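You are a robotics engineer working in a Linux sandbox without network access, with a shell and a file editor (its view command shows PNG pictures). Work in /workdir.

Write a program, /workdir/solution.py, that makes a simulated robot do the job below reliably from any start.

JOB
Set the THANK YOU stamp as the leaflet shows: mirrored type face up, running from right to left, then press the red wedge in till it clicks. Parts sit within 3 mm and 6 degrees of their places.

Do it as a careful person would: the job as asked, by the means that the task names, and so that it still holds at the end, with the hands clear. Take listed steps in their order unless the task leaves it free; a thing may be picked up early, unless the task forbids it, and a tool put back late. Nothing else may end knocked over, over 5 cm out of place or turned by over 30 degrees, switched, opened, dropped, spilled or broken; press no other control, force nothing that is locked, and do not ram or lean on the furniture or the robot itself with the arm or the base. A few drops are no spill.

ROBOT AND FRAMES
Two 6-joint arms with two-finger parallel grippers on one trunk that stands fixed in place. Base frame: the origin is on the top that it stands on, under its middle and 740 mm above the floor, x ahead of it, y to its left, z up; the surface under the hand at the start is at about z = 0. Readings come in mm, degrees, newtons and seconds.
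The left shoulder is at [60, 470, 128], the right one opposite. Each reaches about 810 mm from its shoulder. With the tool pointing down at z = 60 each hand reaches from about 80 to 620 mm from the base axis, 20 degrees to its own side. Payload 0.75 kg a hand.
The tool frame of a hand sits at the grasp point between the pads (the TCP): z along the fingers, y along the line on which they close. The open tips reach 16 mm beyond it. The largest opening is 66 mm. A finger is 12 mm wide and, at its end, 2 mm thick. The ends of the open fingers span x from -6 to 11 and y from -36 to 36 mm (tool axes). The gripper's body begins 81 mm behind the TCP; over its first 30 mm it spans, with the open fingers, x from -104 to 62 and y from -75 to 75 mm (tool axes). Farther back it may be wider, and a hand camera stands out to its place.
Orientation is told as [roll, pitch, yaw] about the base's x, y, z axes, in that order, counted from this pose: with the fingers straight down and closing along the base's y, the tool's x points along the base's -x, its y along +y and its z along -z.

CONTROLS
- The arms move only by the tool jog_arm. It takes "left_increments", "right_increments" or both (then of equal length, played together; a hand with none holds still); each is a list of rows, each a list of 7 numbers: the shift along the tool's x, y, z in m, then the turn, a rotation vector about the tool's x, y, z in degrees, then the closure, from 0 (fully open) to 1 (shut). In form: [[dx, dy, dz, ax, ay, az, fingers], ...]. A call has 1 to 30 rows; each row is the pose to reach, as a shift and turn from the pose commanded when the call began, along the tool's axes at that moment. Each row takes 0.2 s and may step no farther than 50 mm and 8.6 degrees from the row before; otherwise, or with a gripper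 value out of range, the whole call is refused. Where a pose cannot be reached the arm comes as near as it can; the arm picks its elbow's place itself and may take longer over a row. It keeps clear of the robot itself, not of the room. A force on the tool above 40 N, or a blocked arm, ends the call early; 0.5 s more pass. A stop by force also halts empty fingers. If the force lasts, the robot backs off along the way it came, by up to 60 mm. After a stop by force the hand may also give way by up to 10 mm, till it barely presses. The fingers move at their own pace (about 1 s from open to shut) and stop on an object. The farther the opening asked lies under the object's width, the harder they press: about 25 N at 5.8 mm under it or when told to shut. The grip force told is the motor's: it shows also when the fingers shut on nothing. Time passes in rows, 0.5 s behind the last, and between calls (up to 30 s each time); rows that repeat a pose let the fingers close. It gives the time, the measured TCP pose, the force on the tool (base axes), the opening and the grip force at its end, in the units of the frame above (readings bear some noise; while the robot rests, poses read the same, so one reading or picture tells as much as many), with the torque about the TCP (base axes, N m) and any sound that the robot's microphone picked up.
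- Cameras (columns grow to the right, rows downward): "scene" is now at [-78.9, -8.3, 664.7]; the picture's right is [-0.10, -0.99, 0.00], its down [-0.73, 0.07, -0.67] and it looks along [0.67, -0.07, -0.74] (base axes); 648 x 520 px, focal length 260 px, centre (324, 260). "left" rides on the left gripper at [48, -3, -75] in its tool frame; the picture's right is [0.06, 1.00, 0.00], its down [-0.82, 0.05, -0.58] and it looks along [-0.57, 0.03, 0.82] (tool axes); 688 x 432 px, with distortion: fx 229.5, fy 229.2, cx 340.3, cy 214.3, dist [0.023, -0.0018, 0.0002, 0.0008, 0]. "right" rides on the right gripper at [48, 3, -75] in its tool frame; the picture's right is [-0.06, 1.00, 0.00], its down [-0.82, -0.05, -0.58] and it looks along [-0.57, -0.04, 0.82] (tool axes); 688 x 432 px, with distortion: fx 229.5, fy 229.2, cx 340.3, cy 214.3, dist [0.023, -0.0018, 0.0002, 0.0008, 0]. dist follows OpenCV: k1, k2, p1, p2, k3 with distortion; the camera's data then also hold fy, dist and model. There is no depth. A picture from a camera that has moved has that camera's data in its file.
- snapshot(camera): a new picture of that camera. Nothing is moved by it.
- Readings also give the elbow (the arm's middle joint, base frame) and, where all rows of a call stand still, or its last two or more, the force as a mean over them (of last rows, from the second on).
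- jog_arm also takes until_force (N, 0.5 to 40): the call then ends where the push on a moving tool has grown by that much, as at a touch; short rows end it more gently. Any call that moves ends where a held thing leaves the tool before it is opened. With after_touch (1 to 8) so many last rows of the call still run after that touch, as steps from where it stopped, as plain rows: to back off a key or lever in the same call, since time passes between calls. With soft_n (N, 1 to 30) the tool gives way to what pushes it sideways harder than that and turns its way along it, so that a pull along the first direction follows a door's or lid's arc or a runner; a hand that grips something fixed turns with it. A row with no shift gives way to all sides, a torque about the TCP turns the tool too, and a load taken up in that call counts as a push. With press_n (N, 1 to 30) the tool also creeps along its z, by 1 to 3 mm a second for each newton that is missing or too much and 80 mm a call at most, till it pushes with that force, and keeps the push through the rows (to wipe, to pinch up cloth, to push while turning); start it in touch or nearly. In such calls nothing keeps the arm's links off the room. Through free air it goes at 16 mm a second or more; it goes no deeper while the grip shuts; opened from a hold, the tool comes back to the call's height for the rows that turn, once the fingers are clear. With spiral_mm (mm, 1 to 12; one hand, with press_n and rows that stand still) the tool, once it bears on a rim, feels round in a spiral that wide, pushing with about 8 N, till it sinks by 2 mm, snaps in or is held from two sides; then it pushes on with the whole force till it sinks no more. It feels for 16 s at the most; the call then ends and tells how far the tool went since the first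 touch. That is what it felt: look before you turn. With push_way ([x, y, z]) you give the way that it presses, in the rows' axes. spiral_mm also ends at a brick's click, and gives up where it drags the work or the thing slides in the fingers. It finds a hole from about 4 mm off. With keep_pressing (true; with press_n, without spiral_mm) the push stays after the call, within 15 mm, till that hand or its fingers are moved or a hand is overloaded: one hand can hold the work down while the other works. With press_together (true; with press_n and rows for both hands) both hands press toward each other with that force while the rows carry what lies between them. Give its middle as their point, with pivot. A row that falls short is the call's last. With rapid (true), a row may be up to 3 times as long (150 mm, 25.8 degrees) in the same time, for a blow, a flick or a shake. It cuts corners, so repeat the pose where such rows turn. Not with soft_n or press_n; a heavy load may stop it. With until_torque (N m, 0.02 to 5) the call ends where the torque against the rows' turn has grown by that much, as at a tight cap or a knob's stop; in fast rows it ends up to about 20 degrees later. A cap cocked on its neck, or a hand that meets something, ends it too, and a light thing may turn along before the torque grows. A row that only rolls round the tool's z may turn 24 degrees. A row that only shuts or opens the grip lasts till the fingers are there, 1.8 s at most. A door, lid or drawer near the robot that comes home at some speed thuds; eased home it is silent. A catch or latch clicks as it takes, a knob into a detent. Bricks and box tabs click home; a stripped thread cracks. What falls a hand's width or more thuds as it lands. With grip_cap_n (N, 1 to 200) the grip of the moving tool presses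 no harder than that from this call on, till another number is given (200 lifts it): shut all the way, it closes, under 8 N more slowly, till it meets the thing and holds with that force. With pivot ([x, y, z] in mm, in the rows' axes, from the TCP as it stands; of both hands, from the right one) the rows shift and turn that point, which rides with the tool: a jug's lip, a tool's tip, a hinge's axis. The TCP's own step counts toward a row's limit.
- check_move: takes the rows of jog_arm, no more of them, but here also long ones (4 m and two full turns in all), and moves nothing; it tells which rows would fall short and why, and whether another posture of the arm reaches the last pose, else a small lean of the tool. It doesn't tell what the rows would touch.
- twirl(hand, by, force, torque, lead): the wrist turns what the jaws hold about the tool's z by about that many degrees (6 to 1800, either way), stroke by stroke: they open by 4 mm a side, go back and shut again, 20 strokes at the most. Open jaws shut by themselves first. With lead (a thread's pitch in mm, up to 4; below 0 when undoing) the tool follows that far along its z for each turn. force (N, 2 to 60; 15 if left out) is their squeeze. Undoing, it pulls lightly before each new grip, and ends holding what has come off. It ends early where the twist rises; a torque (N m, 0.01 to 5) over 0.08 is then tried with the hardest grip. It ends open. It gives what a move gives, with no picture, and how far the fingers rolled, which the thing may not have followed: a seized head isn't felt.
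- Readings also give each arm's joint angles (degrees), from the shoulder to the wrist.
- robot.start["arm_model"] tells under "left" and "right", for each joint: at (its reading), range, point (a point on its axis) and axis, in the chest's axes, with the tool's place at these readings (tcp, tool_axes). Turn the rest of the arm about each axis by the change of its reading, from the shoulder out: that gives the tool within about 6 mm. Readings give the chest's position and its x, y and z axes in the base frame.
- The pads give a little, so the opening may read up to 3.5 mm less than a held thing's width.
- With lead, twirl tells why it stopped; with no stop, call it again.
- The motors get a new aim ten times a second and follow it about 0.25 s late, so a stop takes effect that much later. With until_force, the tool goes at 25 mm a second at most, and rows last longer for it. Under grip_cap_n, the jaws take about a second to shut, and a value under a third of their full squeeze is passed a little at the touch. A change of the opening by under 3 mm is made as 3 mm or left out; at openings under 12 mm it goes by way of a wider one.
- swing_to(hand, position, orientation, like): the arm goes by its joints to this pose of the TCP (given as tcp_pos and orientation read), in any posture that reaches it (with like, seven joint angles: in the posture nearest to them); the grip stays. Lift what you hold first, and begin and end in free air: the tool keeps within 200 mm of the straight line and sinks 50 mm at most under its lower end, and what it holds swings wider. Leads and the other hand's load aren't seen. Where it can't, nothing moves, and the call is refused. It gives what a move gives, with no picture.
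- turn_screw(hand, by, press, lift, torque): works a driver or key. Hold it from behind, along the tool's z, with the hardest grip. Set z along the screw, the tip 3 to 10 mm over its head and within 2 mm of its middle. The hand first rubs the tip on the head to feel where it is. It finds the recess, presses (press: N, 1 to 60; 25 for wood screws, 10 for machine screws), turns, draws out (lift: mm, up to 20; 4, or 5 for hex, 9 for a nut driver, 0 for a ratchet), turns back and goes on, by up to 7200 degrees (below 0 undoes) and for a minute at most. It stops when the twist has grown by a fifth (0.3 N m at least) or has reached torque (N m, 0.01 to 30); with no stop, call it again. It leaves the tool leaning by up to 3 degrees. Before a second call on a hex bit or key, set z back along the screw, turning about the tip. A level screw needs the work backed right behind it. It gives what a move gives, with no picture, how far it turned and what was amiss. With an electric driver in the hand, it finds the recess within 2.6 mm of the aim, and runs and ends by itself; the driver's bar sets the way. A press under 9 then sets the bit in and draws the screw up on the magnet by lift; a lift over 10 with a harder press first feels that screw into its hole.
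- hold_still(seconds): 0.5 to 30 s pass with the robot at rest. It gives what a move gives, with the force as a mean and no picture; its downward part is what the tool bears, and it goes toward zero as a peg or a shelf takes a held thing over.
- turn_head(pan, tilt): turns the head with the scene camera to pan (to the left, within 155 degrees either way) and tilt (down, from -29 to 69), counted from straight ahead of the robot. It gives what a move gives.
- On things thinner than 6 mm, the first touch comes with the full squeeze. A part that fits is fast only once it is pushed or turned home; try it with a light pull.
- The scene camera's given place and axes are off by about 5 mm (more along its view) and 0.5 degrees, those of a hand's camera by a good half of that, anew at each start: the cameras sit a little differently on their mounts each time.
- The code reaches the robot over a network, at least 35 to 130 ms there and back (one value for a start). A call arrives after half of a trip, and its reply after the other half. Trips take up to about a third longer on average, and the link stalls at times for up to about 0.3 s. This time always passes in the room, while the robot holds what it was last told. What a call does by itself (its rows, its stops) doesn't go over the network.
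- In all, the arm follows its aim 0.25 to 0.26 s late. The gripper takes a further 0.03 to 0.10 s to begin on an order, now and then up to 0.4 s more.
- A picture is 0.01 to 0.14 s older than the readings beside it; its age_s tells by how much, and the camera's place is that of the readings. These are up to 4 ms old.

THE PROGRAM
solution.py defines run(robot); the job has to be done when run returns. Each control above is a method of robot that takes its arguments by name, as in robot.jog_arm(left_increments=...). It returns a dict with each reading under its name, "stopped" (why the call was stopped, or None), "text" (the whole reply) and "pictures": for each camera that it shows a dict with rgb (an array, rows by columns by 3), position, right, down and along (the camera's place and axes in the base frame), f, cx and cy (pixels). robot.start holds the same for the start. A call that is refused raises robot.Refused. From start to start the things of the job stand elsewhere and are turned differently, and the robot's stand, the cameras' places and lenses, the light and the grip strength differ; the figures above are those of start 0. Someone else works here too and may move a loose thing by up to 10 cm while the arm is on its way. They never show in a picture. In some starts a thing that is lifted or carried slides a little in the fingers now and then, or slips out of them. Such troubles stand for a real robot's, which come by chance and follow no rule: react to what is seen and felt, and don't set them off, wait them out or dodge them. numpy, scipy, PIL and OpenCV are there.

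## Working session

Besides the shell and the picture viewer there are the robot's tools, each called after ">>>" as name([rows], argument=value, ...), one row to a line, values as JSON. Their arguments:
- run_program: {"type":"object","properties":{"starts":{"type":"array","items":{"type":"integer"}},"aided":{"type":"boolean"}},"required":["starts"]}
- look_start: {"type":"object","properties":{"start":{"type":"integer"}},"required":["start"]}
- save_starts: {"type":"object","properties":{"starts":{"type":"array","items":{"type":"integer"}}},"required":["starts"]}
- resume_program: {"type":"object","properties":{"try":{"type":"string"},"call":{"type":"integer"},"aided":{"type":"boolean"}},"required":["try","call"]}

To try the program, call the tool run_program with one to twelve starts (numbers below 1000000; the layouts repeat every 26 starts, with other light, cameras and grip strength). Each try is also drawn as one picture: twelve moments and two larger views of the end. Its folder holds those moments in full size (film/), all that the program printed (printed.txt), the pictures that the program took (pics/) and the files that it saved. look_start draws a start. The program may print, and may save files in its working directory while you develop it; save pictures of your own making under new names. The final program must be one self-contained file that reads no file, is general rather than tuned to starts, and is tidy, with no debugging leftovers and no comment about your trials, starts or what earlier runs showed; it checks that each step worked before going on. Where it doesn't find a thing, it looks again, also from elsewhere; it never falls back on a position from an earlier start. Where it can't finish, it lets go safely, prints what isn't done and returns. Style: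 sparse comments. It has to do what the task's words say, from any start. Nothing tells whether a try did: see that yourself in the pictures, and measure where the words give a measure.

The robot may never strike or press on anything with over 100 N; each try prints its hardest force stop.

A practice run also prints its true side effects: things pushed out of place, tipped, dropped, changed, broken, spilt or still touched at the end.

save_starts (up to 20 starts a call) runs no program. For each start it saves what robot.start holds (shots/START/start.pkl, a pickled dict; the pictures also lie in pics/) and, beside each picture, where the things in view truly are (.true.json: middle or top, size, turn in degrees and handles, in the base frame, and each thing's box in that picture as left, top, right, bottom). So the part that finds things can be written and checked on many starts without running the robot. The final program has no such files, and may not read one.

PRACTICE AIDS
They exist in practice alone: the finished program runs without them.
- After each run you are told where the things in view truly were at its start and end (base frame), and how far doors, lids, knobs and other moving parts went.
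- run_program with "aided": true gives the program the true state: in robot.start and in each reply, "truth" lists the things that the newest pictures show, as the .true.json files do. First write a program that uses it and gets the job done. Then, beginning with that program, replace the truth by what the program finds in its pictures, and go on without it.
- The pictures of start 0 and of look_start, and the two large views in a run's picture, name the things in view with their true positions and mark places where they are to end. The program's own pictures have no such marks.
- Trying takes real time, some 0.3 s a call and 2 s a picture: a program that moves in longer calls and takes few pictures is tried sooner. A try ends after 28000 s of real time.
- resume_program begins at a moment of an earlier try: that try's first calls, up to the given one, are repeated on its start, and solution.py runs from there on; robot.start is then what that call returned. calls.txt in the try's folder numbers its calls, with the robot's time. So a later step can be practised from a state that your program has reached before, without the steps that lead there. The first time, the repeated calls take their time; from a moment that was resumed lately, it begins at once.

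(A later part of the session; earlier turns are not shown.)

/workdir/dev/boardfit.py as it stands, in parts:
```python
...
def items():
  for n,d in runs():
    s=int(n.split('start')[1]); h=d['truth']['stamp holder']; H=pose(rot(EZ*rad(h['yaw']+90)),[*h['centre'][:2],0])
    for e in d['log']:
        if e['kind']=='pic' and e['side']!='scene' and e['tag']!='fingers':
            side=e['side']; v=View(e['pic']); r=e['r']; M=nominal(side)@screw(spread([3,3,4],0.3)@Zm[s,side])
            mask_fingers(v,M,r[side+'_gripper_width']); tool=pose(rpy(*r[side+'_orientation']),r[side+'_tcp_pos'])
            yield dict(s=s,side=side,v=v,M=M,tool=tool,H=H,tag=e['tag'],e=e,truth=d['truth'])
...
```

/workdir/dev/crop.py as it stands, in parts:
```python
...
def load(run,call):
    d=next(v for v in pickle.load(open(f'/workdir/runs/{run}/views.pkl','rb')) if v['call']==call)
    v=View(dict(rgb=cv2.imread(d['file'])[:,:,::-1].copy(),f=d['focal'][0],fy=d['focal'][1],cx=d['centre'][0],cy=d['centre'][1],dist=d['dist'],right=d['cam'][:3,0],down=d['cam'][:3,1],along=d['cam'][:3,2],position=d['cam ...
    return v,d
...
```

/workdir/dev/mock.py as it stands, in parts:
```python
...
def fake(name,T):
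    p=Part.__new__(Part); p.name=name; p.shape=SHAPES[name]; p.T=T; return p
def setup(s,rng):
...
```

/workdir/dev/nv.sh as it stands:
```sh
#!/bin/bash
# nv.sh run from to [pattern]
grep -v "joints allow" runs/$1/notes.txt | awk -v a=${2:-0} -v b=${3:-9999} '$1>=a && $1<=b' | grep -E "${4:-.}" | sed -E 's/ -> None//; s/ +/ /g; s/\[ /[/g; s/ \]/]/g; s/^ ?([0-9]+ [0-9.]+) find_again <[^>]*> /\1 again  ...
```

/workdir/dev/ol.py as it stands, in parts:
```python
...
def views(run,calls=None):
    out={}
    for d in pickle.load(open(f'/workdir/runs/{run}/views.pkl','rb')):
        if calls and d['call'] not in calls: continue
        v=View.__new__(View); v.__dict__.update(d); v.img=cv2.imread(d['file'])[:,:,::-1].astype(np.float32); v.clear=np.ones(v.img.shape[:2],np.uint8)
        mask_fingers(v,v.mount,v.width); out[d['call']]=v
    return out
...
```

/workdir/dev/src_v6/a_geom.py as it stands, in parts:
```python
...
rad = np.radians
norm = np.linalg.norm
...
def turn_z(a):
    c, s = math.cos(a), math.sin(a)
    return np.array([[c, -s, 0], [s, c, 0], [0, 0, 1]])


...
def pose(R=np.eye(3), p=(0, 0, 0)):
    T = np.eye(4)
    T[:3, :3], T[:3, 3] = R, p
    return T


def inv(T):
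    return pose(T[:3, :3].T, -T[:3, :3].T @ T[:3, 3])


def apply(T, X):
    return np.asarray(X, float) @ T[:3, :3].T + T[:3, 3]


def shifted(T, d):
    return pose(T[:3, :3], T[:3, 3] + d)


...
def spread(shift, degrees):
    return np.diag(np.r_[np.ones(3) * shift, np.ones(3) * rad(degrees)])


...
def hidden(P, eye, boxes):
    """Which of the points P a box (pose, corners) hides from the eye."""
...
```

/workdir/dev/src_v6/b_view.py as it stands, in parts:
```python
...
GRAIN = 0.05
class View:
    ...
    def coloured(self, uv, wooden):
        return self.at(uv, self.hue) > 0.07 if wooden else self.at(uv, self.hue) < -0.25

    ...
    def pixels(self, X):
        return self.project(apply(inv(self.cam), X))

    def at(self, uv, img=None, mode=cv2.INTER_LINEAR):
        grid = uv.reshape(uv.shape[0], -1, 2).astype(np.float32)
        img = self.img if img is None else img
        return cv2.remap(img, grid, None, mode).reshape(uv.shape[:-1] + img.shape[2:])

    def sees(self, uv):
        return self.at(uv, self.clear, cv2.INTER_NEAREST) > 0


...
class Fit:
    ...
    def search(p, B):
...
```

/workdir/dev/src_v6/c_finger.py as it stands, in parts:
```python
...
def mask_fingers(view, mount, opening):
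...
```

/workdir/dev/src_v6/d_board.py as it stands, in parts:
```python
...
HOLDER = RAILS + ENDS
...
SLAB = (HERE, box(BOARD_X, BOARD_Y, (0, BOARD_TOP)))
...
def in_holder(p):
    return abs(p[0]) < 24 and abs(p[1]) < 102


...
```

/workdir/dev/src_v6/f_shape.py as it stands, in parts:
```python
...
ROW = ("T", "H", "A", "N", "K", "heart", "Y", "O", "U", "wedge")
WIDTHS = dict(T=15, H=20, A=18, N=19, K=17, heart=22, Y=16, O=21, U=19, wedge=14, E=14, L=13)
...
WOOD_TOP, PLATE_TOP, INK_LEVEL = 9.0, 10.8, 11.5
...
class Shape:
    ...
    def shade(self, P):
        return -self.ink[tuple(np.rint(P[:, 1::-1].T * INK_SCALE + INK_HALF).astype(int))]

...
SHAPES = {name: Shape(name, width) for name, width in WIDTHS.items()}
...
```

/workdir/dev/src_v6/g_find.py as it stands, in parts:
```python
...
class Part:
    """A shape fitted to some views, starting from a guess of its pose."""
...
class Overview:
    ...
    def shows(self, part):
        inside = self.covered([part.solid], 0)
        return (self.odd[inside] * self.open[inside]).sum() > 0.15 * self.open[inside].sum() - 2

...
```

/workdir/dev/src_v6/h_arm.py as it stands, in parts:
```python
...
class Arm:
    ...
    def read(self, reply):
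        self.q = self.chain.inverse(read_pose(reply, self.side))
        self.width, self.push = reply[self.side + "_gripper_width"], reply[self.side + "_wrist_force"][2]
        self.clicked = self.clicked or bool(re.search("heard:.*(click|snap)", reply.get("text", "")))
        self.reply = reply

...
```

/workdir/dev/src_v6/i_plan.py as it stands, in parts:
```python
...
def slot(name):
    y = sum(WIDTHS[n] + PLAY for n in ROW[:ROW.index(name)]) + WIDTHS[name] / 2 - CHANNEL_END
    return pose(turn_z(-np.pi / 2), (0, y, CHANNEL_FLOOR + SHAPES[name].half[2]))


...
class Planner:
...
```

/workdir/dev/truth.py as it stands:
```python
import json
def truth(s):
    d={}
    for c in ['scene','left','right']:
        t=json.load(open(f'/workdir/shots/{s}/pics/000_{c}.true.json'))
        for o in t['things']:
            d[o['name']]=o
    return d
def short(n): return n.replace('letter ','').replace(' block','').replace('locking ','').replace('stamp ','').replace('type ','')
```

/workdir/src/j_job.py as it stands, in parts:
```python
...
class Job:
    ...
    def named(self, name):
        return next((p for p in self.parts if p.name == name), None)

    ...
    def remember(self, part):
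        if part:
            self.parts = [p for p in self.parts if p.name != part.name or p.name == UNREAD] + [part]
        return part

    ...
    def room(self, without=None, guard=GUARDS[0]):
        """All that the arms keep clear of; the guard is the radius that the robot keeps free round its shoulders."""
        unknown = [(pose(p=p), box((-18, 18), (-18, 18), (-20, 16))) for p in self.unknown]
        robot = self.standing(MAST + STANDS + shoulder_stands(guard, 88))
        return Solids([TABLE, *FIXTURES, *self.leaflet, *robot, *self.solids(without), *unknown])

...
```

```bash
cd /workdir; W=190 dev/nv.sh 030_start144 486 530 '.' | head -50;  W=190 dev/nv.sh 030_start144 530 600 'plan|clear|afresh|survey|examine' | head -50
```

```text
486 1030.3 lower [101.4 -314.5 47.5] az64 lean12 1.2 miss [0.9 -0.8 0.9]  F[0.7, 1.1, 2.8] 
487 1031.7 go [99.8 -317.7 30.9] az64 lean12 8 miss [0.1 0.1 -0.5]  F[0.9, 0.6, 2.7] 
488 1032.7 grip 0 22.9 
488 1032.7 took True 
488 1032.7 > set_in_row right [0. 67.9 32.5] az-90 lean0
490 1041.3 travel [-0. 74.3 83.4] az-90 lean12 miss [-2.1 0.6 -1.9]  F[8.0, 17.3, 0.9] 
491 1041.3 see_load True [-0.6 0.4 -0. -0.3 0.9 0.1] err [-0.6 0.2 -0.8]
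492 1042.6 lower [0.4 73.5 67.3] az-90 lean13 1.5 miss [0.1 -0.1 0.2]  F[8.3, 16.4, 0.6] 
493 1042.6 see_load True [-0.1 0. 0.1 0. -0.1 -0.] err [-1. 0.9 -0.9]
497 1048.8 lower [0.4 73.4 63.4] az-90 lean13 0.8 miss [-2.8 -0.1 -1.5]  F[-4.4, -9.0, -0.2] 
498 1050.2 go [0.4 73.4 50.4] az-90 lean13 6 miss [-0.5 0.7 2.8]  F[0.8, 2.0, 3.0] 
499 1051.3 go [0.4 73.4 48.4] az-90 lean13 4 miss [-0.4 -0.1 0.9]  F[-1.4, -2.4, 1.8] 
500 1052.5 go [0.4 68.2 50.4] az-90 lean13 4 miss [-0.4 1.5 3.2]  F[4.2, 11.0, -1.6] 
501 1054.3 grip 30.9 31.0 
502 1055.7 go [-0.1 69.5 95.6] az-90 lean13 miss [1.6 0.5 4.9]  F[-0.8, 0.4, -4.3] 
503 1055.7 again view[0. 7. 160.] -> <U [-0.1 71.4 32.5] yaw-89 tilt0 flat m0.88 q0.64 n1 | err [-0.1 -0.6 -0.] yaw-90 tilt0> 
503 1055.7 > survey wedge
505 1060.1 plan [-23.5 -179. 15.] az47 lean90 False 
505 1060.1 plan [-23.5 -179. 15.] az47 lean90 True (1.7s)
505 1060.1 plan [-23.5 -179. 15.] az47 lean90 True (1.6s)
505 1060.1 plan [-23.5 -179. 15.] az47 lean90 True (1.6s)
505 1060.1 plan [-23.5 -179. 15.] az47 lean90 True (1.7s)
505 1060.1 > clear_away 
505 1060.1 > take <wedge [-23.5 -179. 15.] yaw47 tilt90 flat m0.00 q0.58 n2 | err [0.5 -1. 0.] yaw22 tilt90> <right ('wedge', 'right', 0, 4) cost33.1 open36 aside [-54. -90. 18.5] az150 lean
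506 1072.2 travel [-60.9 -193.6 61.] az-159 lean45 36.0 miss [2.3 5. 4.9]  F[-1.4, 1.0, 4.2] 
507 1072.2 again view[-138. -218. 81.] -> <wedge [-23.4 -178.9 15.1] yaw55 tilt90 flat m0.00 q0.59 n3 | err [0.6 -0.9 0.1] yaw22 tilt90> 
508 1072.2 reaches -> True 
511 1076.4 lower [-42.3 -186.4 41.3] az-158 lean45 1.2 miss [0.8 -0.5 -0.1]  F[-0.5, 0.3, 2.7] 
512 1077.7 go [-31.1 -182. 29.2] az-158 lean45 8 miss [0.1 2.4 1.3]  F[-1.6, -4.5, 2.2] 
513 1078.7 grip 0 22.9 
513 1078.7 took True 
513 1078.7 > set_aside right [-54. -90. 18.5] az150 lean0
515 1086.2 travel [-67.4 -82.3 45.9] az-30 lean45 miss [-0.9 0.7 -1.3]  F[-0.4, 0.7, 2.4] 
516 1086.2 see_load True [-0.9 0.1 -0.5 0.1 -0.5 -0.1] err [-0.7 -1. -0.6]
517 1087.5 lower [-66.5 -82.7 33.] az-30 lean45 3 miss [-0. -0. 0.3]  F[-1.3, 1.2, 2.2] 
518 1088.9 go [-66.5 -82.7 24.8] az-30 lean45 5 miss [0.5 -0.2 0.7]  F[-1.8, 3.4, 4.4] 
519 1090.3 grip 30.9 30.7 
520 1091.6 go [-65.9 -83. 67.5] az-30 lean46 miss [0.6 -0.1 -0.8]  F[0.3, 0.3, -4.5] 
521 1091.6 again view[-81. -75. 151.] -> <wedge [-53.4 -90.2 18.5] yaw150 tilt0 flat m0.00 q0.66 n1 | err [-0.4 -1.2 -0.] yaw150 tilt0> 
521 1091.6 plan [-53.4 -90.2 18.5] az150 lean0 False 
521 1091.6 plan [-53.4 -90.2 18.5] az150 lean0 True (1.7s)
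521 1091.6 plan [-53.4 -90.2 18.5] az150 lean0 True (1.7s)
521 1091.6 plan [-53.4 -90.2 18.5] az150 lean0 True (1.6s)
521 1091.6 plan [-53.4 -90.2 18.5] az150 lean0 True (1.6s)
521 1091.6 > clear_away 
521 1091.6 > take <wedge [-53.4 -90.2 18.5] yaw150 tilt0 flat m0.00 q0.66 n1 | err [-0.4 -1.2 -0.] yaw150 tilt0> <right ('wedge', 'right', 0, 0) cost24.3 open36 aside [-54. -90. 18.5] az0 le
522 1102.7 travel [-55.5 -89. 81.5] az-30 lean0 36.0 miss [1.5 -1.5 -0.]  F[0.4, 2.2, 2.9] 
523 1102.7 again view[-13. -115. 153.] -> <wedge [-53.4 -90.3 18.5] yaw150 tilt0 flat m0.00 q0.68 n2 | err [-0.4 -1.3 -0.] yaw150 tilt0> 
524 1102.7 reaches -> True 
526 1105.3 lower [-55.5 -89. 53.5] az-30 lean0 1.2 miss [0. -0.2 -0.1]  F[1.1, 1.7, 2.2] 
536 1121.2 plan [-53.8 -89.6 18.5] az0 lean0 False 
536 1121.2 plan [-53.8 -89.6 18.5] az0 lean0 True (2.0s)
536 1121.2 plan [-53.8 -89.6 18.5] az0 lean0 True (2.0s)
536 1121.2 plan [-53.8 -89.6 18.5] az0 lean0 True (2.0s)
536 1121.2 plan [-53.8 -89.6 18.5] az0 lean0 True (2.1s)
536 1121.2 > clear_away 
536 1121.2 > start_afresh
536 1121.2 > survey wedge
543 1144.7 examine [-49.9 -87. 20.5] -> <wedge [-53.5 -89.6 18.5] yaw-0 tilt0 flat m0.00 q0.56 n2 | err [-0.5 -0.6 -0.] yaw0 tilt0> (1.6s)
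545 1149.2 examine [46.9 -208.7 20.5] -> <L [55. -212.9 20.5] yaw-86 tilt0 flat m0.96 q0.74 n1 | err [0. -0.9 0.] yaw-87 tilt0> 
548 1156.8 examine [-25.1 213.4 20.5] -> <E [-25. 213.3 20.5] yaw-95 tilt0 flat m0.93 q0.70 n1 | err [-0. -0.7 0.] yaw-95 tilt0> 
548 1156.8 plan [-53.5 -89.6 18.5] az-0 lean0 False 
548 1156.8 plan [-53.5 -89.6 18.5] az-0 lean0 True (2.1s)
548 1156.8 plan [-53.5 -89.6 18.5] az-0 lean0 True (2.1s)
548 1156.8 plan [-53.5 -89.6 18.5] az-0 lean0 True (2.0s)
548 1156.8 plan [-53.5 -89.6 18.5] az-0 lean0 True (2.0s)
548 1156.8 > clear_away 
564 1187.7 plan [-54.5 -90.7 18.5] az-0 lean0 False 
564 1187.7 plan [-54.5 -90.7 18.5] az-0 lean0 True (2.0s)
564 1187.7 plan [-54.5 -90.7 18.5] az-0 lean0 True (2.0s)
564 1187.7 plan [-54.5 -90.7 18.5] az-0 lean0 True (2.0s)
564 1187.7 plan [-54.5 -90.7 18.5] az-0 lean0 True (2.0s)
564 1187.7 > clear_away 
578 1211.8 plan [-53.7 -89.3 18.5] az-0 lean0 False 
578 1211.8 plan [-53.7 -89.3 18.5] az-0 lean0 True (1.9s)
578 1211.8 plan [-53.7 -89.3 18.5] az-0 lean0 True (1.9s)
578 1211.8 plan [-53.7 -89.3 18.5] az-0 lean0 True (1.9s)
578 1211.8 plan [-53.7 -89.3 18.5] az-0 lean0 True (1.9s)
578 1211.8 > clear_away 
```

```bash
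cd /workdir; W=200 dev/nv.sh 030_start144 32 52 '.' | head -50; export OMP_NUM_THREADS=1; cd /tmp/w && T=700 python3 /workdir/dev/replay.py 030_start144 2>&1 | tail -3; cd /workdir; W=200 dev/nv.sh 030_start144 105 115 'look_at'; W=200 dev/nv.sh 030_start144 173 182 'look_at'
```

```text
 32 65.5 look_at [-25. 208.5 20.5] None -> view[9. 228. 203.] 
 32 65.5 examine [-25. 208.5 20.5] -> <E [-24.8 213.3 20.5] yaw-94 tilt0 flat m0.92 q0.66 n1 | err [0.2 0.3 0.] yaw-95 tilt0> 
 32 65.5 examine [-34.9 173.8 20.5] -> <Y [-35. 173.4 20.5] yaw-16 tilt0 flat m0.94 q0.59 n1 | err [-0. 0.4 -0.] yaw-15 tilt0> 
 33 68.0 travel [-115. 164.2 116.2] az30 lean0 66.0 miss [0.3 -0. -0.3]  F[0.0, -1.1, 3.3] 
 34 68.0 look_at [-108.5 170.9 12.5] None -> view[-75. 190. 193.] 
 35 72.9 travel [-133.9 220. 80.4] az120 lean25 66.0 miss [-1.1 0.4 0.9]  F[1.6, -0.3, 4.2] 
 36 72.9 look_at [-108.5 170.9 12.5] -> view[-175. 285. 131.] 
 37 79.2 travel [-138.3 124.4 80.4] az-120 lean25 66.0 miss [-1.1 0.2 -1.5]  F[0.1, -1.0, 2.9] 
 38 79.2 look_at [-108.5 170.9 12.5] -> view[-174. 58. 129.] 
 38 79.2 examine [-108.5 170.9 12.5] -> <unread block [-104.5 170.7 7.3] yaw8 tilt90 flat m0.00 q0.47 n3> (3.1s)
 38 79.2 plan [-104.5 170.7 7.3] az8 lean90 False -> <left ('unread block', 'left', 0, 40) cost38.7 open36 aside [-54. 45. 15.3] az0 lean90> (1.7s)
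 38 79.2 > take <unread block [-104.5 170.7 7.3] yaw8 tilt90 flat m0.00 q0.47 n3> <left ('unread block', 'left', 0, 40) cost38.7 open36 aside [-54. 45. 15.3] az0 lean90> 131
 39 87.5 travel [-101.2 167.6 66.8] az137 lean0 36.0 miss [-0.6 0.3 -0.2]  F[0.6, -0.4, 3.7] 
40 87.5 again view[-139. 198. 144.] 
40 87.5 took False 
 40 87.5 > survey T
 43 95.0 travel [-99.4 168.7 116.2] az150 lean0 66.0 miss [1. -0.2 -0.2]  F[0.4, -0.5, 3.2] 
 44 95.0 look_at [-108.5 170.9 12.5] None -> view[-141. 190. 193.] 
 46 102.5 travel [-53.3 168.4 80.4] az0 lean25 66.0 miss [0.8 0.3 0.4]  F[1.1, -1.7, 2.8] 
 47 102.5 look_at [-108.5 170.9 12.5] -> view[23. 171. 131.] 
 48 109.6 travel [-134.7 227.8 80.4] az120 lean25 66.0 miss [-0.4 -0.1 0.4]  F[0.4, -0.7, 2.5] 
 49 109.6 look_at [-106.5 173.7 7.3] -> view[-175. 292. 131.] 
 50 118.8 travel [-139.2 122.3 80.4] az-120 lean25 66.0 miss [0.5 -1.5 -1.3]  F[0.3, -0.3, 3.7] 
 51 118.8 look_at [-106.5 173.7 7.3] -> view[-174. 54. 129.] 
 51 118.8 examine [-108.5 170.9 12.5] (9.4s)

calls 266 sim 701 real 130 cpu 131 mishaps []
030_start144 110
107 278.4 look_at [-108.5 171. 12.5] None -> view[-142. 189. 194.] 
110 285.4 look_at [-108.5 171. 12.5] -> view[23. 171. 130.] 
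112 292.2 look_at [-106.5 173.8 7.3] -> view[-174. 291. 131.] 
114 300.3 look_at [-106.5 173.8 7.3] -> view[-176. 55. 129.] 
173 423.8 look_at [-25.1 210.7 20.5] None -> view[-26. 250. 202.] 
175 426.4 look_at [-108.5 171.2 12.5] None -> view[-107. 210. 192.] 
177 432.2 look_at [-108.5 171.2 12.5] -> view[5. 105. 130.] 
180 441.4 look_at [-107. 172.9 7.3] -> view[-175. 291. 132.] 
182 453.8 look_at [-107. 172.9 7.3] -> view[-176. 55. 131.] 
```

```bash
cd /workdir; cat > dev/t22.py <<'EOF'
import re,glob,numpy as np,collections
W=dict(T=15,H=20,A=18,N=19,K=17,heart=22,Y=16,O=21,U=19,wedge=14)
rows=[]
for f in sorted(glob.glob('/workdir/runs/0[123]*/notes.txt')):
    L=open(f).read().split('\n'); tgt=None
    for l in L:
        m=re.search(r'> set_in_row (\w+) \[\s*(\S+)\s+(\S+)\s+(\S+)\]',l)
        if m: tgt=(m[1],float(m[3]))
        if 'MISHAP' in l: tgt=None
        m=re.search(r'find_again .*-> <(\w+) \[\s*(\S+)\s+(\S+)\s+(\S+?)\s*\]',l)
        if m and tgt:
            rows.append((f.split('/')[3],m[1],tgt[0],float(m[3])-tgt[1])); tgt=None
rows=[r for r in rows if int(r[0][:3])>=18]
for n in W:
    d=np.array([r[3] for r in rows if r[1]==n]); print(n,len(d),np.percentile(d,[0,10,50,90,97,100]).round(1))
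print([ (r[0],r[1],r[2],round(r[3],1)) for r in rows if r[3]>1.8])
EOF
python3 dev/t22.py
```

```text
T 68 [-0.4 -0.3 -0.1  0.7  1.1  1.2]
H 68 [-0.5 -0.2  0.4  1.5  2.   2.4]
A 68 [-0.7 -0.3  0.1  1.   1.4  1.8]
N 67 [-1.  -0.7 -0.3  0.1  0.2  0.9]
K 65 [-1.1 -0.8 -0.2  0.9  1.2  1.5]
heart 64 [-0.9 -0.8 -0.4  0.4  0.7  1.3]
Y 64 [-0.5 -0.3  0.   0.8  1.3  1.8]
O 64 [-0.6 -0.5 -0.3  0.2  0.3  0.5]
U 64 [-1.4 -1.  -0.6  0.2  1.1  3.5]
wedge 62 [-1.  -0.6  0.3  0.9  1.2  1.6]
[('024_start14', 'U', 'right', 2.2), ('024_start15', 'Y', 'left', 1.8), ('024_start83', 'H', 'right', 2.0), ('025_start0', 'H', 'right', 2.0), ('027_start39', 'H', 'right', 2.0), ('027_start44', 'H', 'right', 1.9), ('029_start132', 'H', 'right', 1.9), ('029_start137', 'H', 'right', 2.4), ('030_start144', 'U', 'right', 3.5)]
```

```bash
cd /workdir; R=030_start144; P=-107,173,8:40; python3 dev/crop.py pics/x.png $R:34:$P $R:36:$P $R:38:$P $R:40:$P $R:44:$P $R:47:$P $R:49:$P $R:51:$P $R:177:$P $R:180:$P $R:258:$P $R:260:$P
```

```text
(no output)
```

View /workdir/pics/x.png

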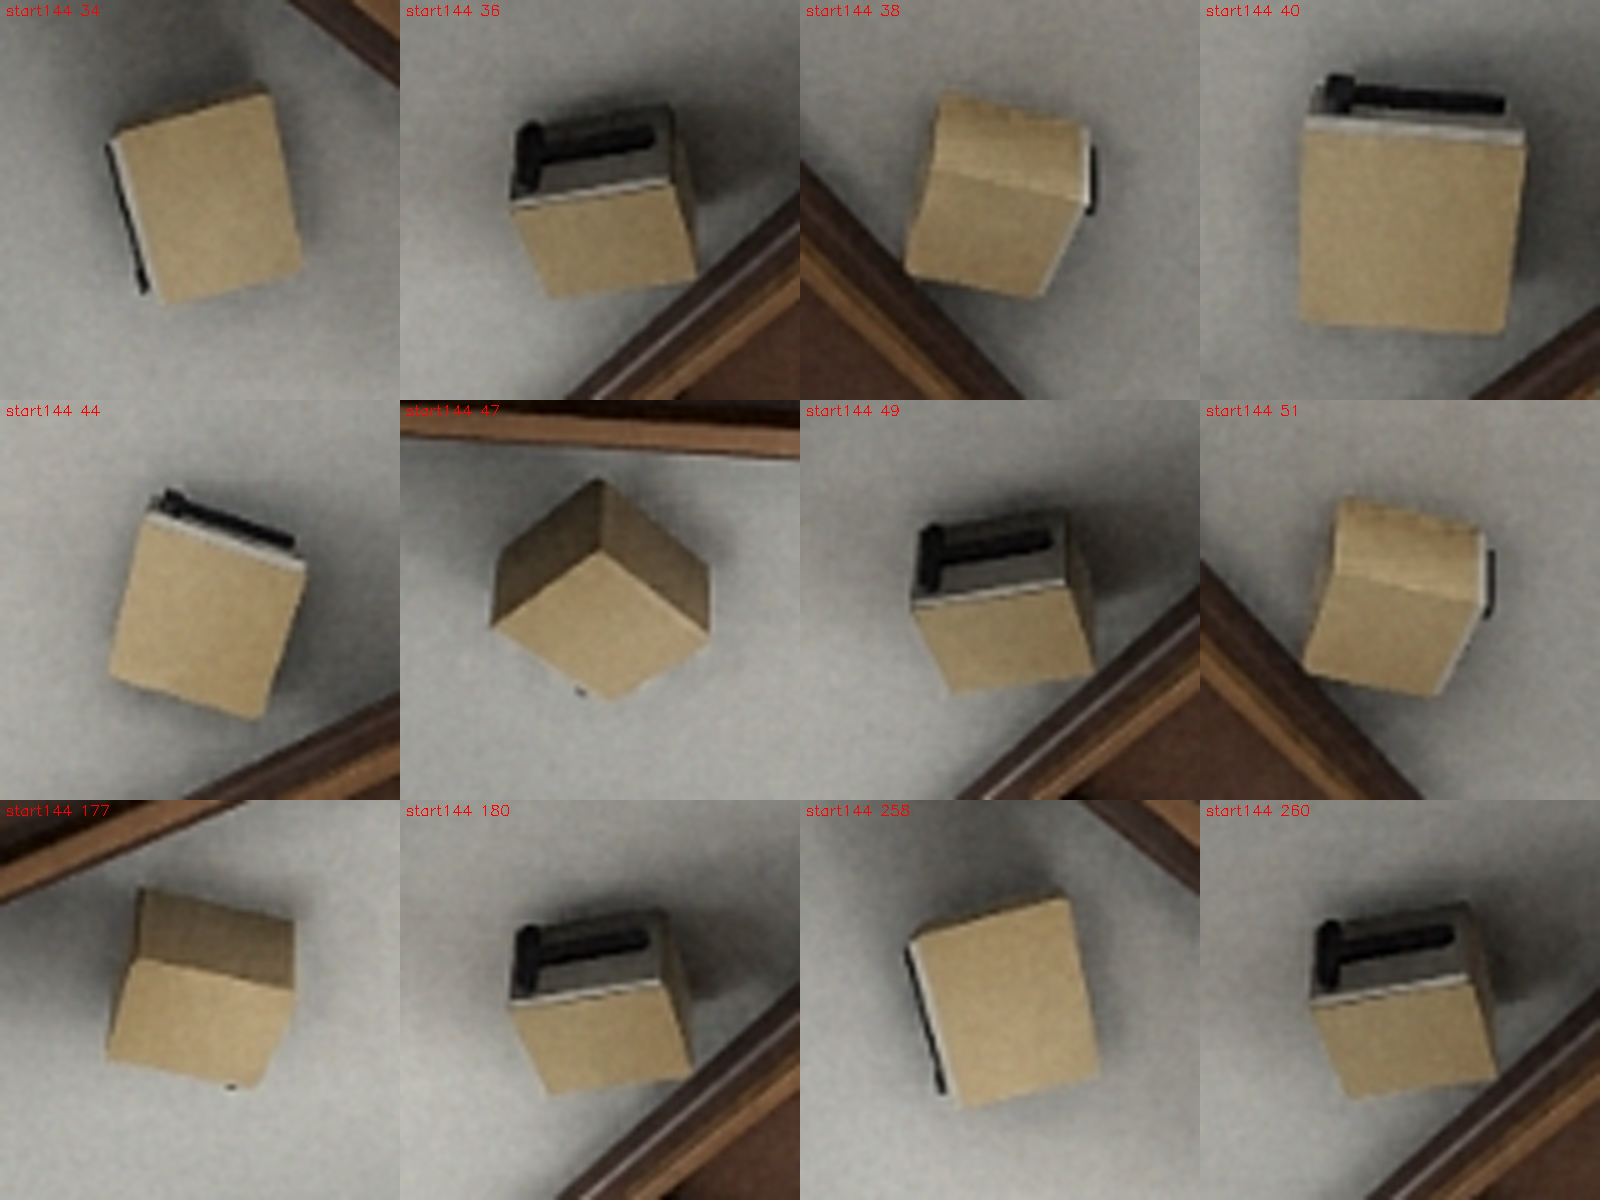

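```bash
cd /workdir; ls runs/*/views.pkl | tr '\n' ' '; cat src/b_view.py | sed -n 1,167p; cat dev/t20.py | head -30
```

```text
runs/010_start1/views.pkl runs/010_start14/views.pkl runs/010_start20/views.pkl runs/010_start4/views.pkl runs/011_start13/views.pkl runs/011_start7/views.pkl runs/013_start1/views.pkl runs/013_start13/views.pkl runs/013_start14/views.pkl runs/013_start7/views.pkl runs/016_start0/views.pkl runs/016_start1/views.pkl runs/016_start20/views.pkl runs/016_start22/views.pkl runs/016_start3/views.pkl runs/016_start7/views.pkl runs/016_start8/views.pkl runs/016_start9/views.pkl runs/025_start1/views.pkl runs/025_start11/views.pkl runs/025_start4/views.pkl runs/025_start9/views.pkl runs/027_start51/views.pkl runs/029_start141/views.pkl runs/030_start144/views.pkl 

# Pictures and the fitting of edge models to them

GRAIN = 0.05


class View:
    def __init__(self, pic):
        self.img = pic["rgb"].astype(np.float32)
        self.focal = np.array([pic["f"], pic.get("fy", pic["f"])])
        self.centre = np.array([pic["cx"], pic["cy"]], float)
        self.dist = np.array(pic.get("dist", np.zeros(5)), float)
        u, _, vt = np.linalg.svd(np.array([pic["right"], pic["down"], pic["along"]]).T)
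        self.cam = pose(u @ vt, pic["position"])
        self.clear = np.ones(self.img.shape[:2], np.uint8)

    def hue(self):
        """Above 0 for bare wood, well below 0 for red, 0 for the table and the type faces."""
        h = np.log(cv2.GaussianBlur(self.img, (0, 0), 0.8) + 12) @ np.array([-0.7, 1.7, -1], np.float32)
        green = self.img[..., 1] * (self.img.max(2) < 250)
        return h - np.median(h[green >= np.percentile(green, 75)])

    def coloured(self, uv, wooden):
        return self.at(uv, self.hue) > 0.07 if wooden else self.at(uv, self.hue) < -0.25

    def tone(self):
        return np.log(self.img[..., 1] + 50)

    def project(self, X):
        depth = np.maximum(X[..., 2], 1.0)
        x, y = np.clip(X[..., 0] / depth, -2.5, 2.5), np.clip(X[..., 1] / depth, -2.5, 2.5)
        k1, k2, p1, p2, k3 = self.dist
        r = x * x + y * y
        f = 1 + np.minimum(r, 4) * (k1 + np.minimum(r, 4) * (k2 + np.minimum(r, 4) * k3))
        xy = [x * f + 2 * p1 * x * y + p2 * (r + 2 * x * x), y * f + 2 * p2 * x * y + p1 * (r + 2 * y * y)]
        return np.stack(xy, -1) * self.focal + self.centre

    def pixels(self, X):
        return self.project(apply(inv(self.cam), X))

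    def at(self, uv, img=None, mode=cv2.INTER_LINEAR):
        grid = uv.reshape(uv.shape[0], -1, 2).astype(np.float32)
        img = self.img if img is None else img
        return cv2.remap(img, grid, None, mode).reshape(uv.shape[:-1] + img.shape[2:])

    def sees(self, uv):
        return self.at(uv, self.clear, cv2.INTER_NEAREST) > 0


def edge(a, b, inward, tint, step, weight=1.0):
    """Samples of an edge: point, direction, way into its face, colour step into the face, weight."""
    a, b = np.array(a, float), np.array(b, float)
    n = max(1, round(norm(b - a) / step))
    rest = np.r_[(b - a) / norm(b - a), inward, np.array(tint) / max(norm(tint), 1e-9), weight]
    return np.c_[a + np.outer((np.arange(n) + 0.5) / n, b - a), np.tile(rest, (n, 1))]


def frame(x, y, z, tint, step, weight=1.0, sides=range(4), hole=False):
    """Edges of a level rectangle; its sides count from y[0] by way of x[1]."""
    c = np.array([(x[0], y[0], z), (x[1], y[0], z), (x[1], y[1], z), (x[0], y[1], z)], float)
    out = []
    for i in sides:
        a, b, inward = c[i], c[(i + 1) % 4], (c[i - 1] - c[i]) * (-1 if hole else 1)
        out.append(edge(a, b, inward / norm(inward), tint, step, weight))
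    return np.vstack(out)


class Profiles:
    """The colour steps across a model's edges, and how the edges move with a twist of the model."""
    STEP = 0.5

    def __init__(self, views, edges_of, T, reach):
        k = int(reach / self.STEP)
        self.offsets = np.arange(-k, k + 1) * self.STEP
        rows = [self.sample(v, edges_of(v, T), inv(v.cam) @ T, k) for v in views]
        rows = [r for r in rows if r]
        self.count = sum(len(r[0]) for r in rows)
        if rows:
            self.edges, self.seen, self.raw, self.strength, self.jacobian = map(np.concatenate, zip(*rows))
            self.weight = self.edges[:, 12]

    def sample(self, view, E, T, k):
        X = apply(T, E[:, :3])
        uv = view.project(X)
        keep = (X[:, 2] > 15) & view.sees(uv) if len(E) else np.zeros(0, bool)
        if not keep.any():
            return None
        E, X, uv = E[keep], X[keep], uv[keep]
        along = view.project(X + 0.1 * E[:, 3:6] @ T[:3, :3].T) - uv
        inward = view.project(X + 0.1 * E[:, 6:9] @ T[:3, :3].T) - uv
        along /= norm(along, axis=1, keepdims=True) + 1e-9
        n = along[:, ::-1] * [1, -1]
        n *= np.where((n * inward).sum(1) < 0, -1, 1)[:, None]
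        line = uv[:, None] + n[:, None] * (np.arange(-k - 2, k + 3) * self.STEP)[:, None]
        colour = sum(view.at(line + along[:, None] * d) for d in (-1, 0, 1)) / 3
        seen = view.sees(line)
        seen = seen[:, 4:] & seen[:, :-4]
        step = colour[:, 4:] - colour[:, :-4]
        level = 6 + 0.9 * colour.mean(2).max(1, keepdims=True) ** 0.5
        signed = (step * E[:, None, 9:12]).sum(2)
        raw = np.where(E[:, 9:12].any(1)[:, None], signed, norm(step, axis=2)) * seen
        g = n * view.focal / X[:, 2:]
        g = np.c_[g, -(g * X[:, :2]).sum(1) / X[:, 2]] @ T[:3, :3]
        return E, seen, raw, np.maximum(raw, 0) ** 2 / (raw ** 2 + level ** 2), np.c_[g, np.cross(E[:, :3], g)]

    def score(self, shifts, blur):
        soft = cv2.dilate(self.strength, np.ones((1, 2 * int(blur) + 1), np.uint8))
        soft = cv2.GaussianBlur(soft, (0, 1), blur / self.STEP) if blur else soft
        soft = np.pad(soft * self.weight[:, None], ((0, 0), (1, 1)))
        i = np.clip(np.rint((shifts - self.offsets[0]) / self.STEP).astype(int) + 1, 0, soft.shape[1] - 1)
        return soft[np.arange(self.count), i].sum(-1)

    def peaks(self, shifts, window):
        inner = self.raw[:, 1:-1]
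        top = (inner >= self.raw[:, :-2]) & (inner >= self.raw[:, 2:]) & self.seen[:, :-2] & self.seen[:, 2:]
        near = np.exp(-0.5 * ((self.offsets[1:-1] - shifts[:, None]) / window) ** 2)
        value = top * np.sqrt(np.maximum(inner, 0)) * self.strength[:, 1:-1] * near
        row, i = np.arange(self.count), value.argmax(1) + 1
        a, b, c = self.raw[row, i - 1], self.raw[row, i], self.raw[row, i + 1]
        where = self.offsets[i] + self.STEP * np.clip(0.5 * (a - c) / np.minimum(a - 2 * b + c, -1e-6), -1, 1)
        return where, self.strength[row, i] * (value.max(1) > 0)

    def settle(self, B, z0, dz, windows):
        J = self.jacobian @ B
        for window in windows:
            where, strength = self.peaks(J @ dz, window)
            for _ in range(2):
                w = self.weight * strength / (1 + ((where - J @ dz) / (0.6 * window)) ** 2) ** 2 / max(window, 1) ** 2
                info = J.T @ (J * w[:, None])
                dz = np.linalg.solve(info + np.eye(len(dz)), J.T @ (w * where) - z0)
        support = strength / (1 + ((where - J @ dz) / 0.9) ** 2) ** 2
        return dz, info, support


class Fit:
    """Pose of a model in some views: the guess moved by the twists B @ z, z being unit normal."""

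    def __init__(self, views, edges_of, guess, B, search=0):
        self.T, self.z, self.info = guess, np.zeros(B.shape[1]), np.zeros((B.shape[1],) * 2)
        rounds = [(search, None)] * bool(search) + [(6, (3, 2, 1.5)), (3.5, (1.3, 1, 1))]
        for reach, windows in rounds:
            p = Profiles(views, edges_of, self.T, reach)
            if p.count < 6:
                self.quality = self.mass = 0.0
                return
            if windows is None:
                self.z = self.search(p, B)
            else:
                dz, self.info, support = p.settle(B, self.z, 0 * self.z, windows)
                self.z = self.z + dz
                self.mass = float(support @ p.weight)
                self.quality = self.mass / p.weight.sum()
            self.T = guess @ screw(B @ self.z)

    @staticmethod
    def search(p, B):
        rng = np.random.default_rng(0)
        J = p.jacobian @ B
        Z = rng.normal(0, 1.1, (2500, B.shape[1]))
        for blur, scale in ((3.0, 0.2), (2.0, 0.0)):
            best = Z[np.argsort(0.5 * (Z ** 2).sum(1) - p.score(Z @ J.T, blur))[:40]]
            Z = np.repeat(best, 40, 0) + rng.normal(0, scale, (1600, B.shape[1]))
        ends = np.array([p.settle(B, 0 * z, z, (4, 2.5, 1.5))[0] for z in [0 * best[0], *best[:24:3]]])
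        return ends[np.argmax(p.score(ends @ J.T, 0.6) - 0.5 * (ends ** 2).sum(1))]
import sys,glob,pickle,time
sys.path.insert(0,'/workdir/dev')
from crop import load
exec(''.join(open(f).read() for f in sorted(glob.glob('/workdir/src/*.py'))))
np.set_printoptions(precision=1,suppress=True,linewidth=170)
def view(run,c):
    v0,d=load(run,c); v=View.__new__(View); v.__dict__=v0.__dict__; mask_fingers(v,d['mount'],d['width']); return v,d
for run,calls,seed in (('025_start4',(94,97,99,102),(-2.7,-59.7,32.5)),('025_start11',(113,116,118,120),(-1.8,-55,32.5))):
    V=[view(run,c) for c in calls]; d=V[0][1]
    others=[(T,SHAPES[n].box) for n,T in d['parts'].items()]
    print(run,d['truth']['H'])
    for k in (2,3,4):
        t=time.time(); p=match_outline([UNREAD_SHAPES['H']],[v for v,_ in V[:k]],np.array(seed),others)
        print(k,p and (p.place,p.T[:3,2],round(p.quality,2),round(p.colour,2),round(p.overlap(),1)),round(time.time()-t,1))
```

```bash
cd /tmp/w; export OMP_NUM_THREADS=1; (for r in 030_start141 030_start142 030_start143 030_start145 030_start146 030_start147 030_start148 030_start149 030_start150 030_start151 030_start152; do python3 /workdir/dev/replay.py $r 2>&1 | tail -1; done) > a.txt & (for r in 130 131 132 133 134 135 136 137 138 139 140; do python3 /workdir/dev/replay.py 029_start$r 2>&1 | tail -1; done) > b.txt; wait; cat a.txt b.txt | tr '\n' ' '
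```

```text
030_start141 77 030_start142 70 030_start143 64 030_start145 59 030_start146 74 030_start147 76 030_start148 72 030_start149 69 030_start150 71 030_start151 66 030_start152 67 029_start130 76 029_start131 69 029_start132 80 029_start133 76 029_start134 86 029_start135 69 029_start136 68 029_start137 64 029_start138 62 029_start139 71 029_start140 93 
```

```bash
cd /workdir; cat > dev/t23.py <<'EOF'
"""Collect views of blocks with known poses whose type face shows."""
import sys,glob,pickle,time
sys.path.insert(0,'/workdir/dev')
from crop import load
exec(''.join(open(f).read() for f in sorted(glob.glob('/workdir/src/*.py'))))
out=[]
for f in sorted(glob.glob('/workdir/runs/0[23][09]_*/views.pkl')):
    run=f.split('/')[3]; V=pickle.load(open(f,'rb'))
    for i,d in enumerate(V):
        for n in WIDTHS:
            t=d['truth'].get(n)
            if n=='wedge' or t is None or (d['load'] and d['load'][0]==n): continue
            T=next((e['parts'][n] for e in V[i+1:] if n in e['parts'] and norm(e['parts'][n][:3,3]-t[0])<2.5 and e['truth'].get(n) and norm(e['truth'][n][0]-t[0])<1.5),None)
            if T is None or in_holder(T[:3,3]): continue
            eye=apply(inv(T),d['cam'][:3,3]); fac=(eye[2]-10.8)/norm(eye)
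            if norm(eye)<220 and fac>0.3 and (d['cam'][2,3]-T[2,3])/norm(eye)>0.4:
                out.append(dict(run=run,call=d['call'],name=n,T=T,fac=fac,lying=T[2,2]<0.5,others=[(e,SHAPES[k].box) for k,e in V[min(i+1,len(V)-1)]['parts'].items() if k!=n and k in SHAPES and norm(e[:3,3]-T[:3,3])>10]))
print(len(out),sum(o['lying'] for o in out)); pickle.dump(out,open('/tmp/w/faces.pkl','wb'))
EOF
OMP_NUM_THREADS=1 python3 dev/t23.py
```

```text
2602 19
```

```bash
cd /workdir; cat > dev/t24.py <<'EOF'
import sys,glob,pickle,time,functools
sys.path.insert(0,'/workdir/dev')
from crop import load
exec(''.join(open(f).read() for f in sorted(glob.glob('/workdir/src/*.py'))))
np.set_printoptions(precision=2,suppress=True,linewidth=170)
def view(run,c):
    v0,d=load(run,c); v=View.__new__(View); v.__dict__=v0.__dict__; mask_fingers(v,d['mount'],d['width']); return v
def lk(self,view,T,others,relief,plane,tone=50):
    F=self.face.copy()
    if relief: F[:,2]=PLATE_TOP
    P=apply(T,F); uv=view.pixels(P)
    shown=view.sees(uv)&~hidden(P,view.cam[:3,3],[*others,*HOLDER,SLAB])
    if shown.mean()<0.6: return np.nan
    F=F[shown]; seen=view.at(uv[shown],np.log(view.img[...,1]+tone))
    if relief:
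        way=apply(inv(T),view.cam[:3,3])-F.mean(0); way/=max(way[2],1e-3)
        model=np.min([self.shade(np.clip(F+h*way,-24,24)) for h in (0,.85,1.7)],0)
    else: model=self.shade(F)
    A=np.c_[np.ones(len(F)),F[:,:2]][:,:3 if plane else 1]
    seen,model=(x-A@np.linalg.lstsq(A,x,rcond=None)[0] for x in (seen,model))
    return np.mean(seen*model)/(model.std()*math.hypot(seen.std(),GRAIN))-0.4*view.coloured(uv[shown],True).mean()
D=pickle.load(open('/tmp/w/faces.pkl','rb')); rng=np.random.default_rng(0)
S=[d for d in D if d['lying']]+[D[i] for i in rng.permutation(len(D))[:60] if not D[i]['lying']]
VAR=[(0,0),(1,0),(0,1),(1,1),(1,1,25)]; R=[]
for d in S:
    v=view(d['run'],d['call']); sh=SHAPES[d['name']]
    p=Part(sh,[v],d['T'],spread(2,4),d['others'])
    if p.match is None: continue
    good=np.array([lk(sh,v,p.T,d['others'],*a) for a in VAR]); bad=[]
    for n,s in SHAPES.items():
        if n=='wedge': continue
        for a in range(0,360,90):
            if n==d['name'] and (a==0 or a==180 and sh.twofold): continue
            q=Part(s,[v],p.T@pose(turn_z(rad(a))),spread(2,4),d['others'])
            if q.match is not None: bad.append([lk(s,v,q.T,d['others'],*a) for a in VAR])
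    bad=np.nanmax(bad,0); R.append((good,bad,d['lying'],d['fac']))
    if d['lying'] or good[0]<0.8: print(d['run'],d['call'],d['name'],d['lying'],'%.2f q%.2f'%(d['fac'],p.quality),good,bad)
for sel in (True,False):
    G=np.array([r[0] for r in R if r[2]==sel]);B=np.array([r[1] for r in R if r[2]==sel])
    print(sel,len(G),'good',G.mean(0),G.min(0),'bad',B.mean(0),B.max(0),'margin',(G-B).mean(0),(G-B).min(0))
EOF
OMP_NUM_THREADS=1 python3 dev/t24.py
```

```text
029_start130 21 K True 0.52 q0.61 [0.84 0.94 0.82 0.94 0.95] [0.52 0.56 0.61 0.57 0.58]
029_start130 144 K True 0.31 q0.51 [0.56 0.82 0.52 0.78 0.79] [0.37 0.67 0.56 0.61 0.62]
029_start130 150 K True 0.57 q0.48 [0.8  0.92 0.8  0.91 0.93] [0.55 0.58 0.52 0.53 0.53]
029_start133 15 A True 0.30 q0.57 [0.74 0.86 0.75 0.83 0.83] [0.66 0.84 0.65 0.79 0.79]
029_start133 17 K True 0.62 q0.68 [0.88 0.94 0.88 0.95 0.95] [0.5  0.53 0.52 0.58 0.59]
029_start133 19 A True 0.55 q0.60 [0.82 0.9  0.83 0.91 0.93] [0.68 0.69 0.71 0.7  0.69]
029_start133 19 K True 0.37 q0.56 [0.72 0.91 0.71 0.88 0.88] [0.52 0.68 0.49 0.58 0.58]
029_start139 39 K True 0.68 q0.71 [0.92 0.9  0.94 0.94 0.95] [0.5  0.53 0.57 0.57 0.56]
029_start140 23 A True 0.66 q0.49 [0.83 0.89 0.87 0.93 0.94] [0.7  0.69 0.74 0.71 0.7 ]
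030_start141 38 heart True 0.31 q0.56 [0.8  0.88 0.84 0.93 0.93] [0.51 0.63 0.75 0.72 0.73]
030_start144 30 O True 0.67 q0.51 [0.82 0.89 0.86 0.92 0.93] [0.77 0.83 0.81 0.86 0.88]
030_start144 36 T True 0.64 q0.58 [0.71 0.8  0.77 0.84 0.86] [0.56 0.64 0.59 0.63 0.65]
030_start144 49 T True 0.65 q0.61 [0.69 0.77 0.76 0.82 0.84] [0.59 0.66 0.61 0.66 0.67]
030_start144 112 T True 0.65 q0.58 [0.69 0.77 0.76 0.83 0.85] [0.6  0.65 0.6  0.65 0.67]
030_start144 180 T True 0.65 q0.59 [0.7  0.79 0.76 0.83 0.85] [0.56 0.64 0.58 0.63 0.64]
030_start144 256 O True 0.58 q0.57 [0.8  0.88 0.82 0.89 0.91] [0.68 0.75 0.72 0.78 0.81]
030_start144 260 T True 0.63 q0.62 [0.74 0.84 0.78 0.86 0.87] [0.61 0.68 0.61 0.67 0.68]
030_start146 24 U True 0.69 q0.73 [0.89 0.88 0.93 0.94 0.94] [0.79 0.79 0.8  0.88 0.88]
030_start149 124 K True 0.68 q0.68 [0.89 0.9  0.91 0.92 0.93] [0.56 0.59 0.57 0.59 0.59]
029_start133 180 K False 0.52 q0.49 [0.62 0.86 0.59 0.84 0.82] [0.35 0.51 0.37 0.52 0.52]
True 19 good [0.78 0.87 0.81 0.89 0.9 ] [0.56 0.77 0.52 0.78 0.79] bad [0.59 0.66 0.63 0.67 0.68] [0.79 0.84 0.81 0.88 0.88] margin [0.19 0.2  0.17 0.22 0.22] [ 0.05  0.01 -0.03  0.04  0.03]
False 20 good [0.93 0.96 0.93 0.95 0.96] [0.62 0.86 0.59 0.84 0.82] bad [0.62 0.66 0.65 0.68 0.68] [0.87 0.88 0.87 0.88 0.89] margin [0.31 0.3  0.28 0.28 0.28] [0.08 0.07 0.1  0.08 0.08]
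```

```bash
cd /workdir; cat dev/mock.py | head -60
```

```text
import glob,sys,time,types,pickle
exec(''.join(open(f).read() for f in sorted(glob.glob('/workdir/src/*.py'))))
from truth import truth,short
np.set_printoptions(precision=1,suppress=True,linewidth=170)
def nm(name):
    n=short(name); return n.upper() if len(n)==1 else n
class Mock:
    def __init__(s):
        s.cmd={k:parking(k) for k in SIDES}; s.w={k:66 for k in SIDES}; s.start=s.reply(); s.rows=0
    def reply(s):
        r=dict(stopped=None,text='')
        for k in SIDES:
            c=Chain(k); q=c.inverse(s.cmd[k]); T=c.forward(q+c.friction(q)[0])
            r[k+'_tcp_pos']=T[:3,3]; r[k+'_orientation']=Rotation.from_matrix(T[:3,:3]@DOWN).as_euler('xyz',degrees=True); r[k+'_gripper_width']=s.w[k]; r[k+'_wrist_force']=[0,0,0]
        return r
def fake(name,T):
    p=Part.__new__(Part); p.name=name; p.shape=SHAPES[name]; p.T=T; return p
def setup(s,rng):
    tr={nm(k):t for k,t in truth(s).items()}; h=tr['holder']; H=pose(turn_z(rad(h['yaw']+90)),[*h['centre'][:2],0])
    job=Job(Mock()); job.calibration.place_board(H); L=tr['leaflet']
    job.leaflet=leaflet_solids(inv(H)@pose(turn_z(rad(L['yaw']+90)),[*L['centre'][:2],0])@pose(p=(-96.5,0,0)))
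    for n,t in tr.items():
        if n in SHAPES:
            c=apply(inv(H),[*t['centre'][:2],np.mean(t['foot_top_z'])]); R=turn_z(rad(t['yaw']-h['yaw']-90))
            if t['tilt']>80: R=turn_z(rng.random()*6.3)@STANCES[rng.choice([1,4])]
            elif t['tilt']:
                d=c[:2]-np.clip(c[:2],[-74,-294],[104,294]); d=d/norm(d) if norm(d) else np.array([1.,0])
                R=rot(np.cross(EZ,[*d,0])*rad(t['tilt']))@R
            job.remember(fake(n,pose(R,c)))
    return job
def put(arm,T): arm.q=arm.joints(T)
if __name__=='__main__':
  for s in map(int,sys.argv[1:]):
    job=setup(s,np.random.default_rng(s)); out=[]; t0=time.time(); worst=0
    for n in ROW:
        txt=n+':'
        for k in range(4):
            p=job.named(n); t=time.time()
            for guard in GUARDS:
                m=Planner(job.arms,p.shape,job.room(p,guard),[]).plan(p.T,guard<130)
                if m: break
                txt+='g'
            worst=max(worst,time.time()-t)
            if m is None: txt+='NONE'; break
            a=m.arm; lean=lambda T:round(math.degrees(math.acos(min(1,-T[2,2]))))
            txt+='%s%.0f'%(a.side[0],m.cost)+(str(m.key[4:])+'L%d'%lean(p.T@m.grip) if m.key[4:] else '')
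            a.q=a.chain.inverse(parking(a.side)); r1=a.route(backed(p.T@m.grip,HOVER),job.room(),m.opening); put(a,p.T@m.grip); a.load=p.shape,inv(m.grip); job.forget(p)
            r2=a.route(shifted(m.target,(32 if m.final else 20)*EZ)@m.grip,job.room(),m.span); a.load=None; put(a,shifted(m.target@m.grip,42*EZ)); job.remember(fake(n,m.target))
            r3=a.route(job.calibration.tool(a.side,a.chain.inverse(parking(a.side))),job.room(),66)
            if not (r1 and r2 and r3): txt+='NOWAY%d%d%d'%(bool(r1),bool(r2),bool(r3))
            if m.final: break
        job.remember(fake(n,slot(n))); out+=[txt]*(k>0 or 'g' in txt[len(n):] or 'NO' in txt[len(n):])
    print(s,' '.join(out),'%.0fs max %.1f'%(time.time()-t0,worst),flush=True)
```

```bash
cd /workdir/dev; cat > t25.py <<'EOF'
from mock import *
for s in (14,22,5):
    job=setup(s,np.random.default_rng(s)); txt=''
    for i,n in enumerate(ROW[1:]):
        r=[]
        for dy in (0,1,1.5,2,2.5,3,3.5,4.5):
            job.remember(fake(ROW[i],shifted(slot(ROW[i]),(0,dy,0))))
            r.append(len(Planner(job.arms,SHAPES[n],job.room(job.named(n))).endings))
        job.remember(fake(ROW[i],slot(ROW[i])))
        print(s,n,r)
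EOF
OMP_NUM_THREADS=1 python3 t25.py
```

```text
14 H [24, 22, 20, 20, 20, 20, 20, 16]
14 A [12, 11, 11, 11, 11, 9, 7, 7]
14 N [22, 20, 20, 20, 20, 20, 16, 12]
14 K [10, 10, 10, 10, 8, 6, 6, 6]
14 heart [12, 12, 10, 10, 8, 8, 8, 8]
14 Y [8, 8, 8, 6, 4, 4, 4, 3]
14 O [20, 16, 16, 12, 12, 12, 12, 10]
14 U [8, 6, 6, 6, 6, 6, 5, 4]
14 wedge [8, 6, 4, 4, 4, 2, 0, 0]
22 H [24, 22, 20, 20, 20, 20, 20, 16]
22 A [12, 11, 11, 11, 11, 9, 8, 8]
22 N [22, 20, 20, 20, 20, 20, 16, 14]
22 K [11, 11, 11, 11, 9, 7, 7, 7]
22 heart [14, 14, 12, 12, 11, 11, 11, 11]
22 Y [10, 10, 10, 8, 6, 6, 6, 5]
22 O [26, 22, 22, 20, 20, 20, 20, 16]
22 U [11, 9, 9, 9, 9, 9, 7, 5]
22 wedge [14, 10, 6, 6, 6, 4, 0, 0]
5 H [24, 22, 20, 20, 20, 20, 20, 16]
5 A [11, 10, 10, 10, 10, 9, 8, 8]
5 N [26, 24, 24, 24, 24, 24, 20, 16]
5 K [12, 12, 12, 12, 10, 8, 8, 8]
5 heart [16, 16, 14, 14, 12, 12, 12, 12]
5 Y [12, 12, 12, 10, 8, 8, 8, 6]
5 O [28, 24, 24, 20, 20, 20, 20, 16]
5 U [12, 10, 10, 10, 10, 10, 8, 6]
5 wedge [14, 10, 6, 6, 6, 2, 0, 0]
```

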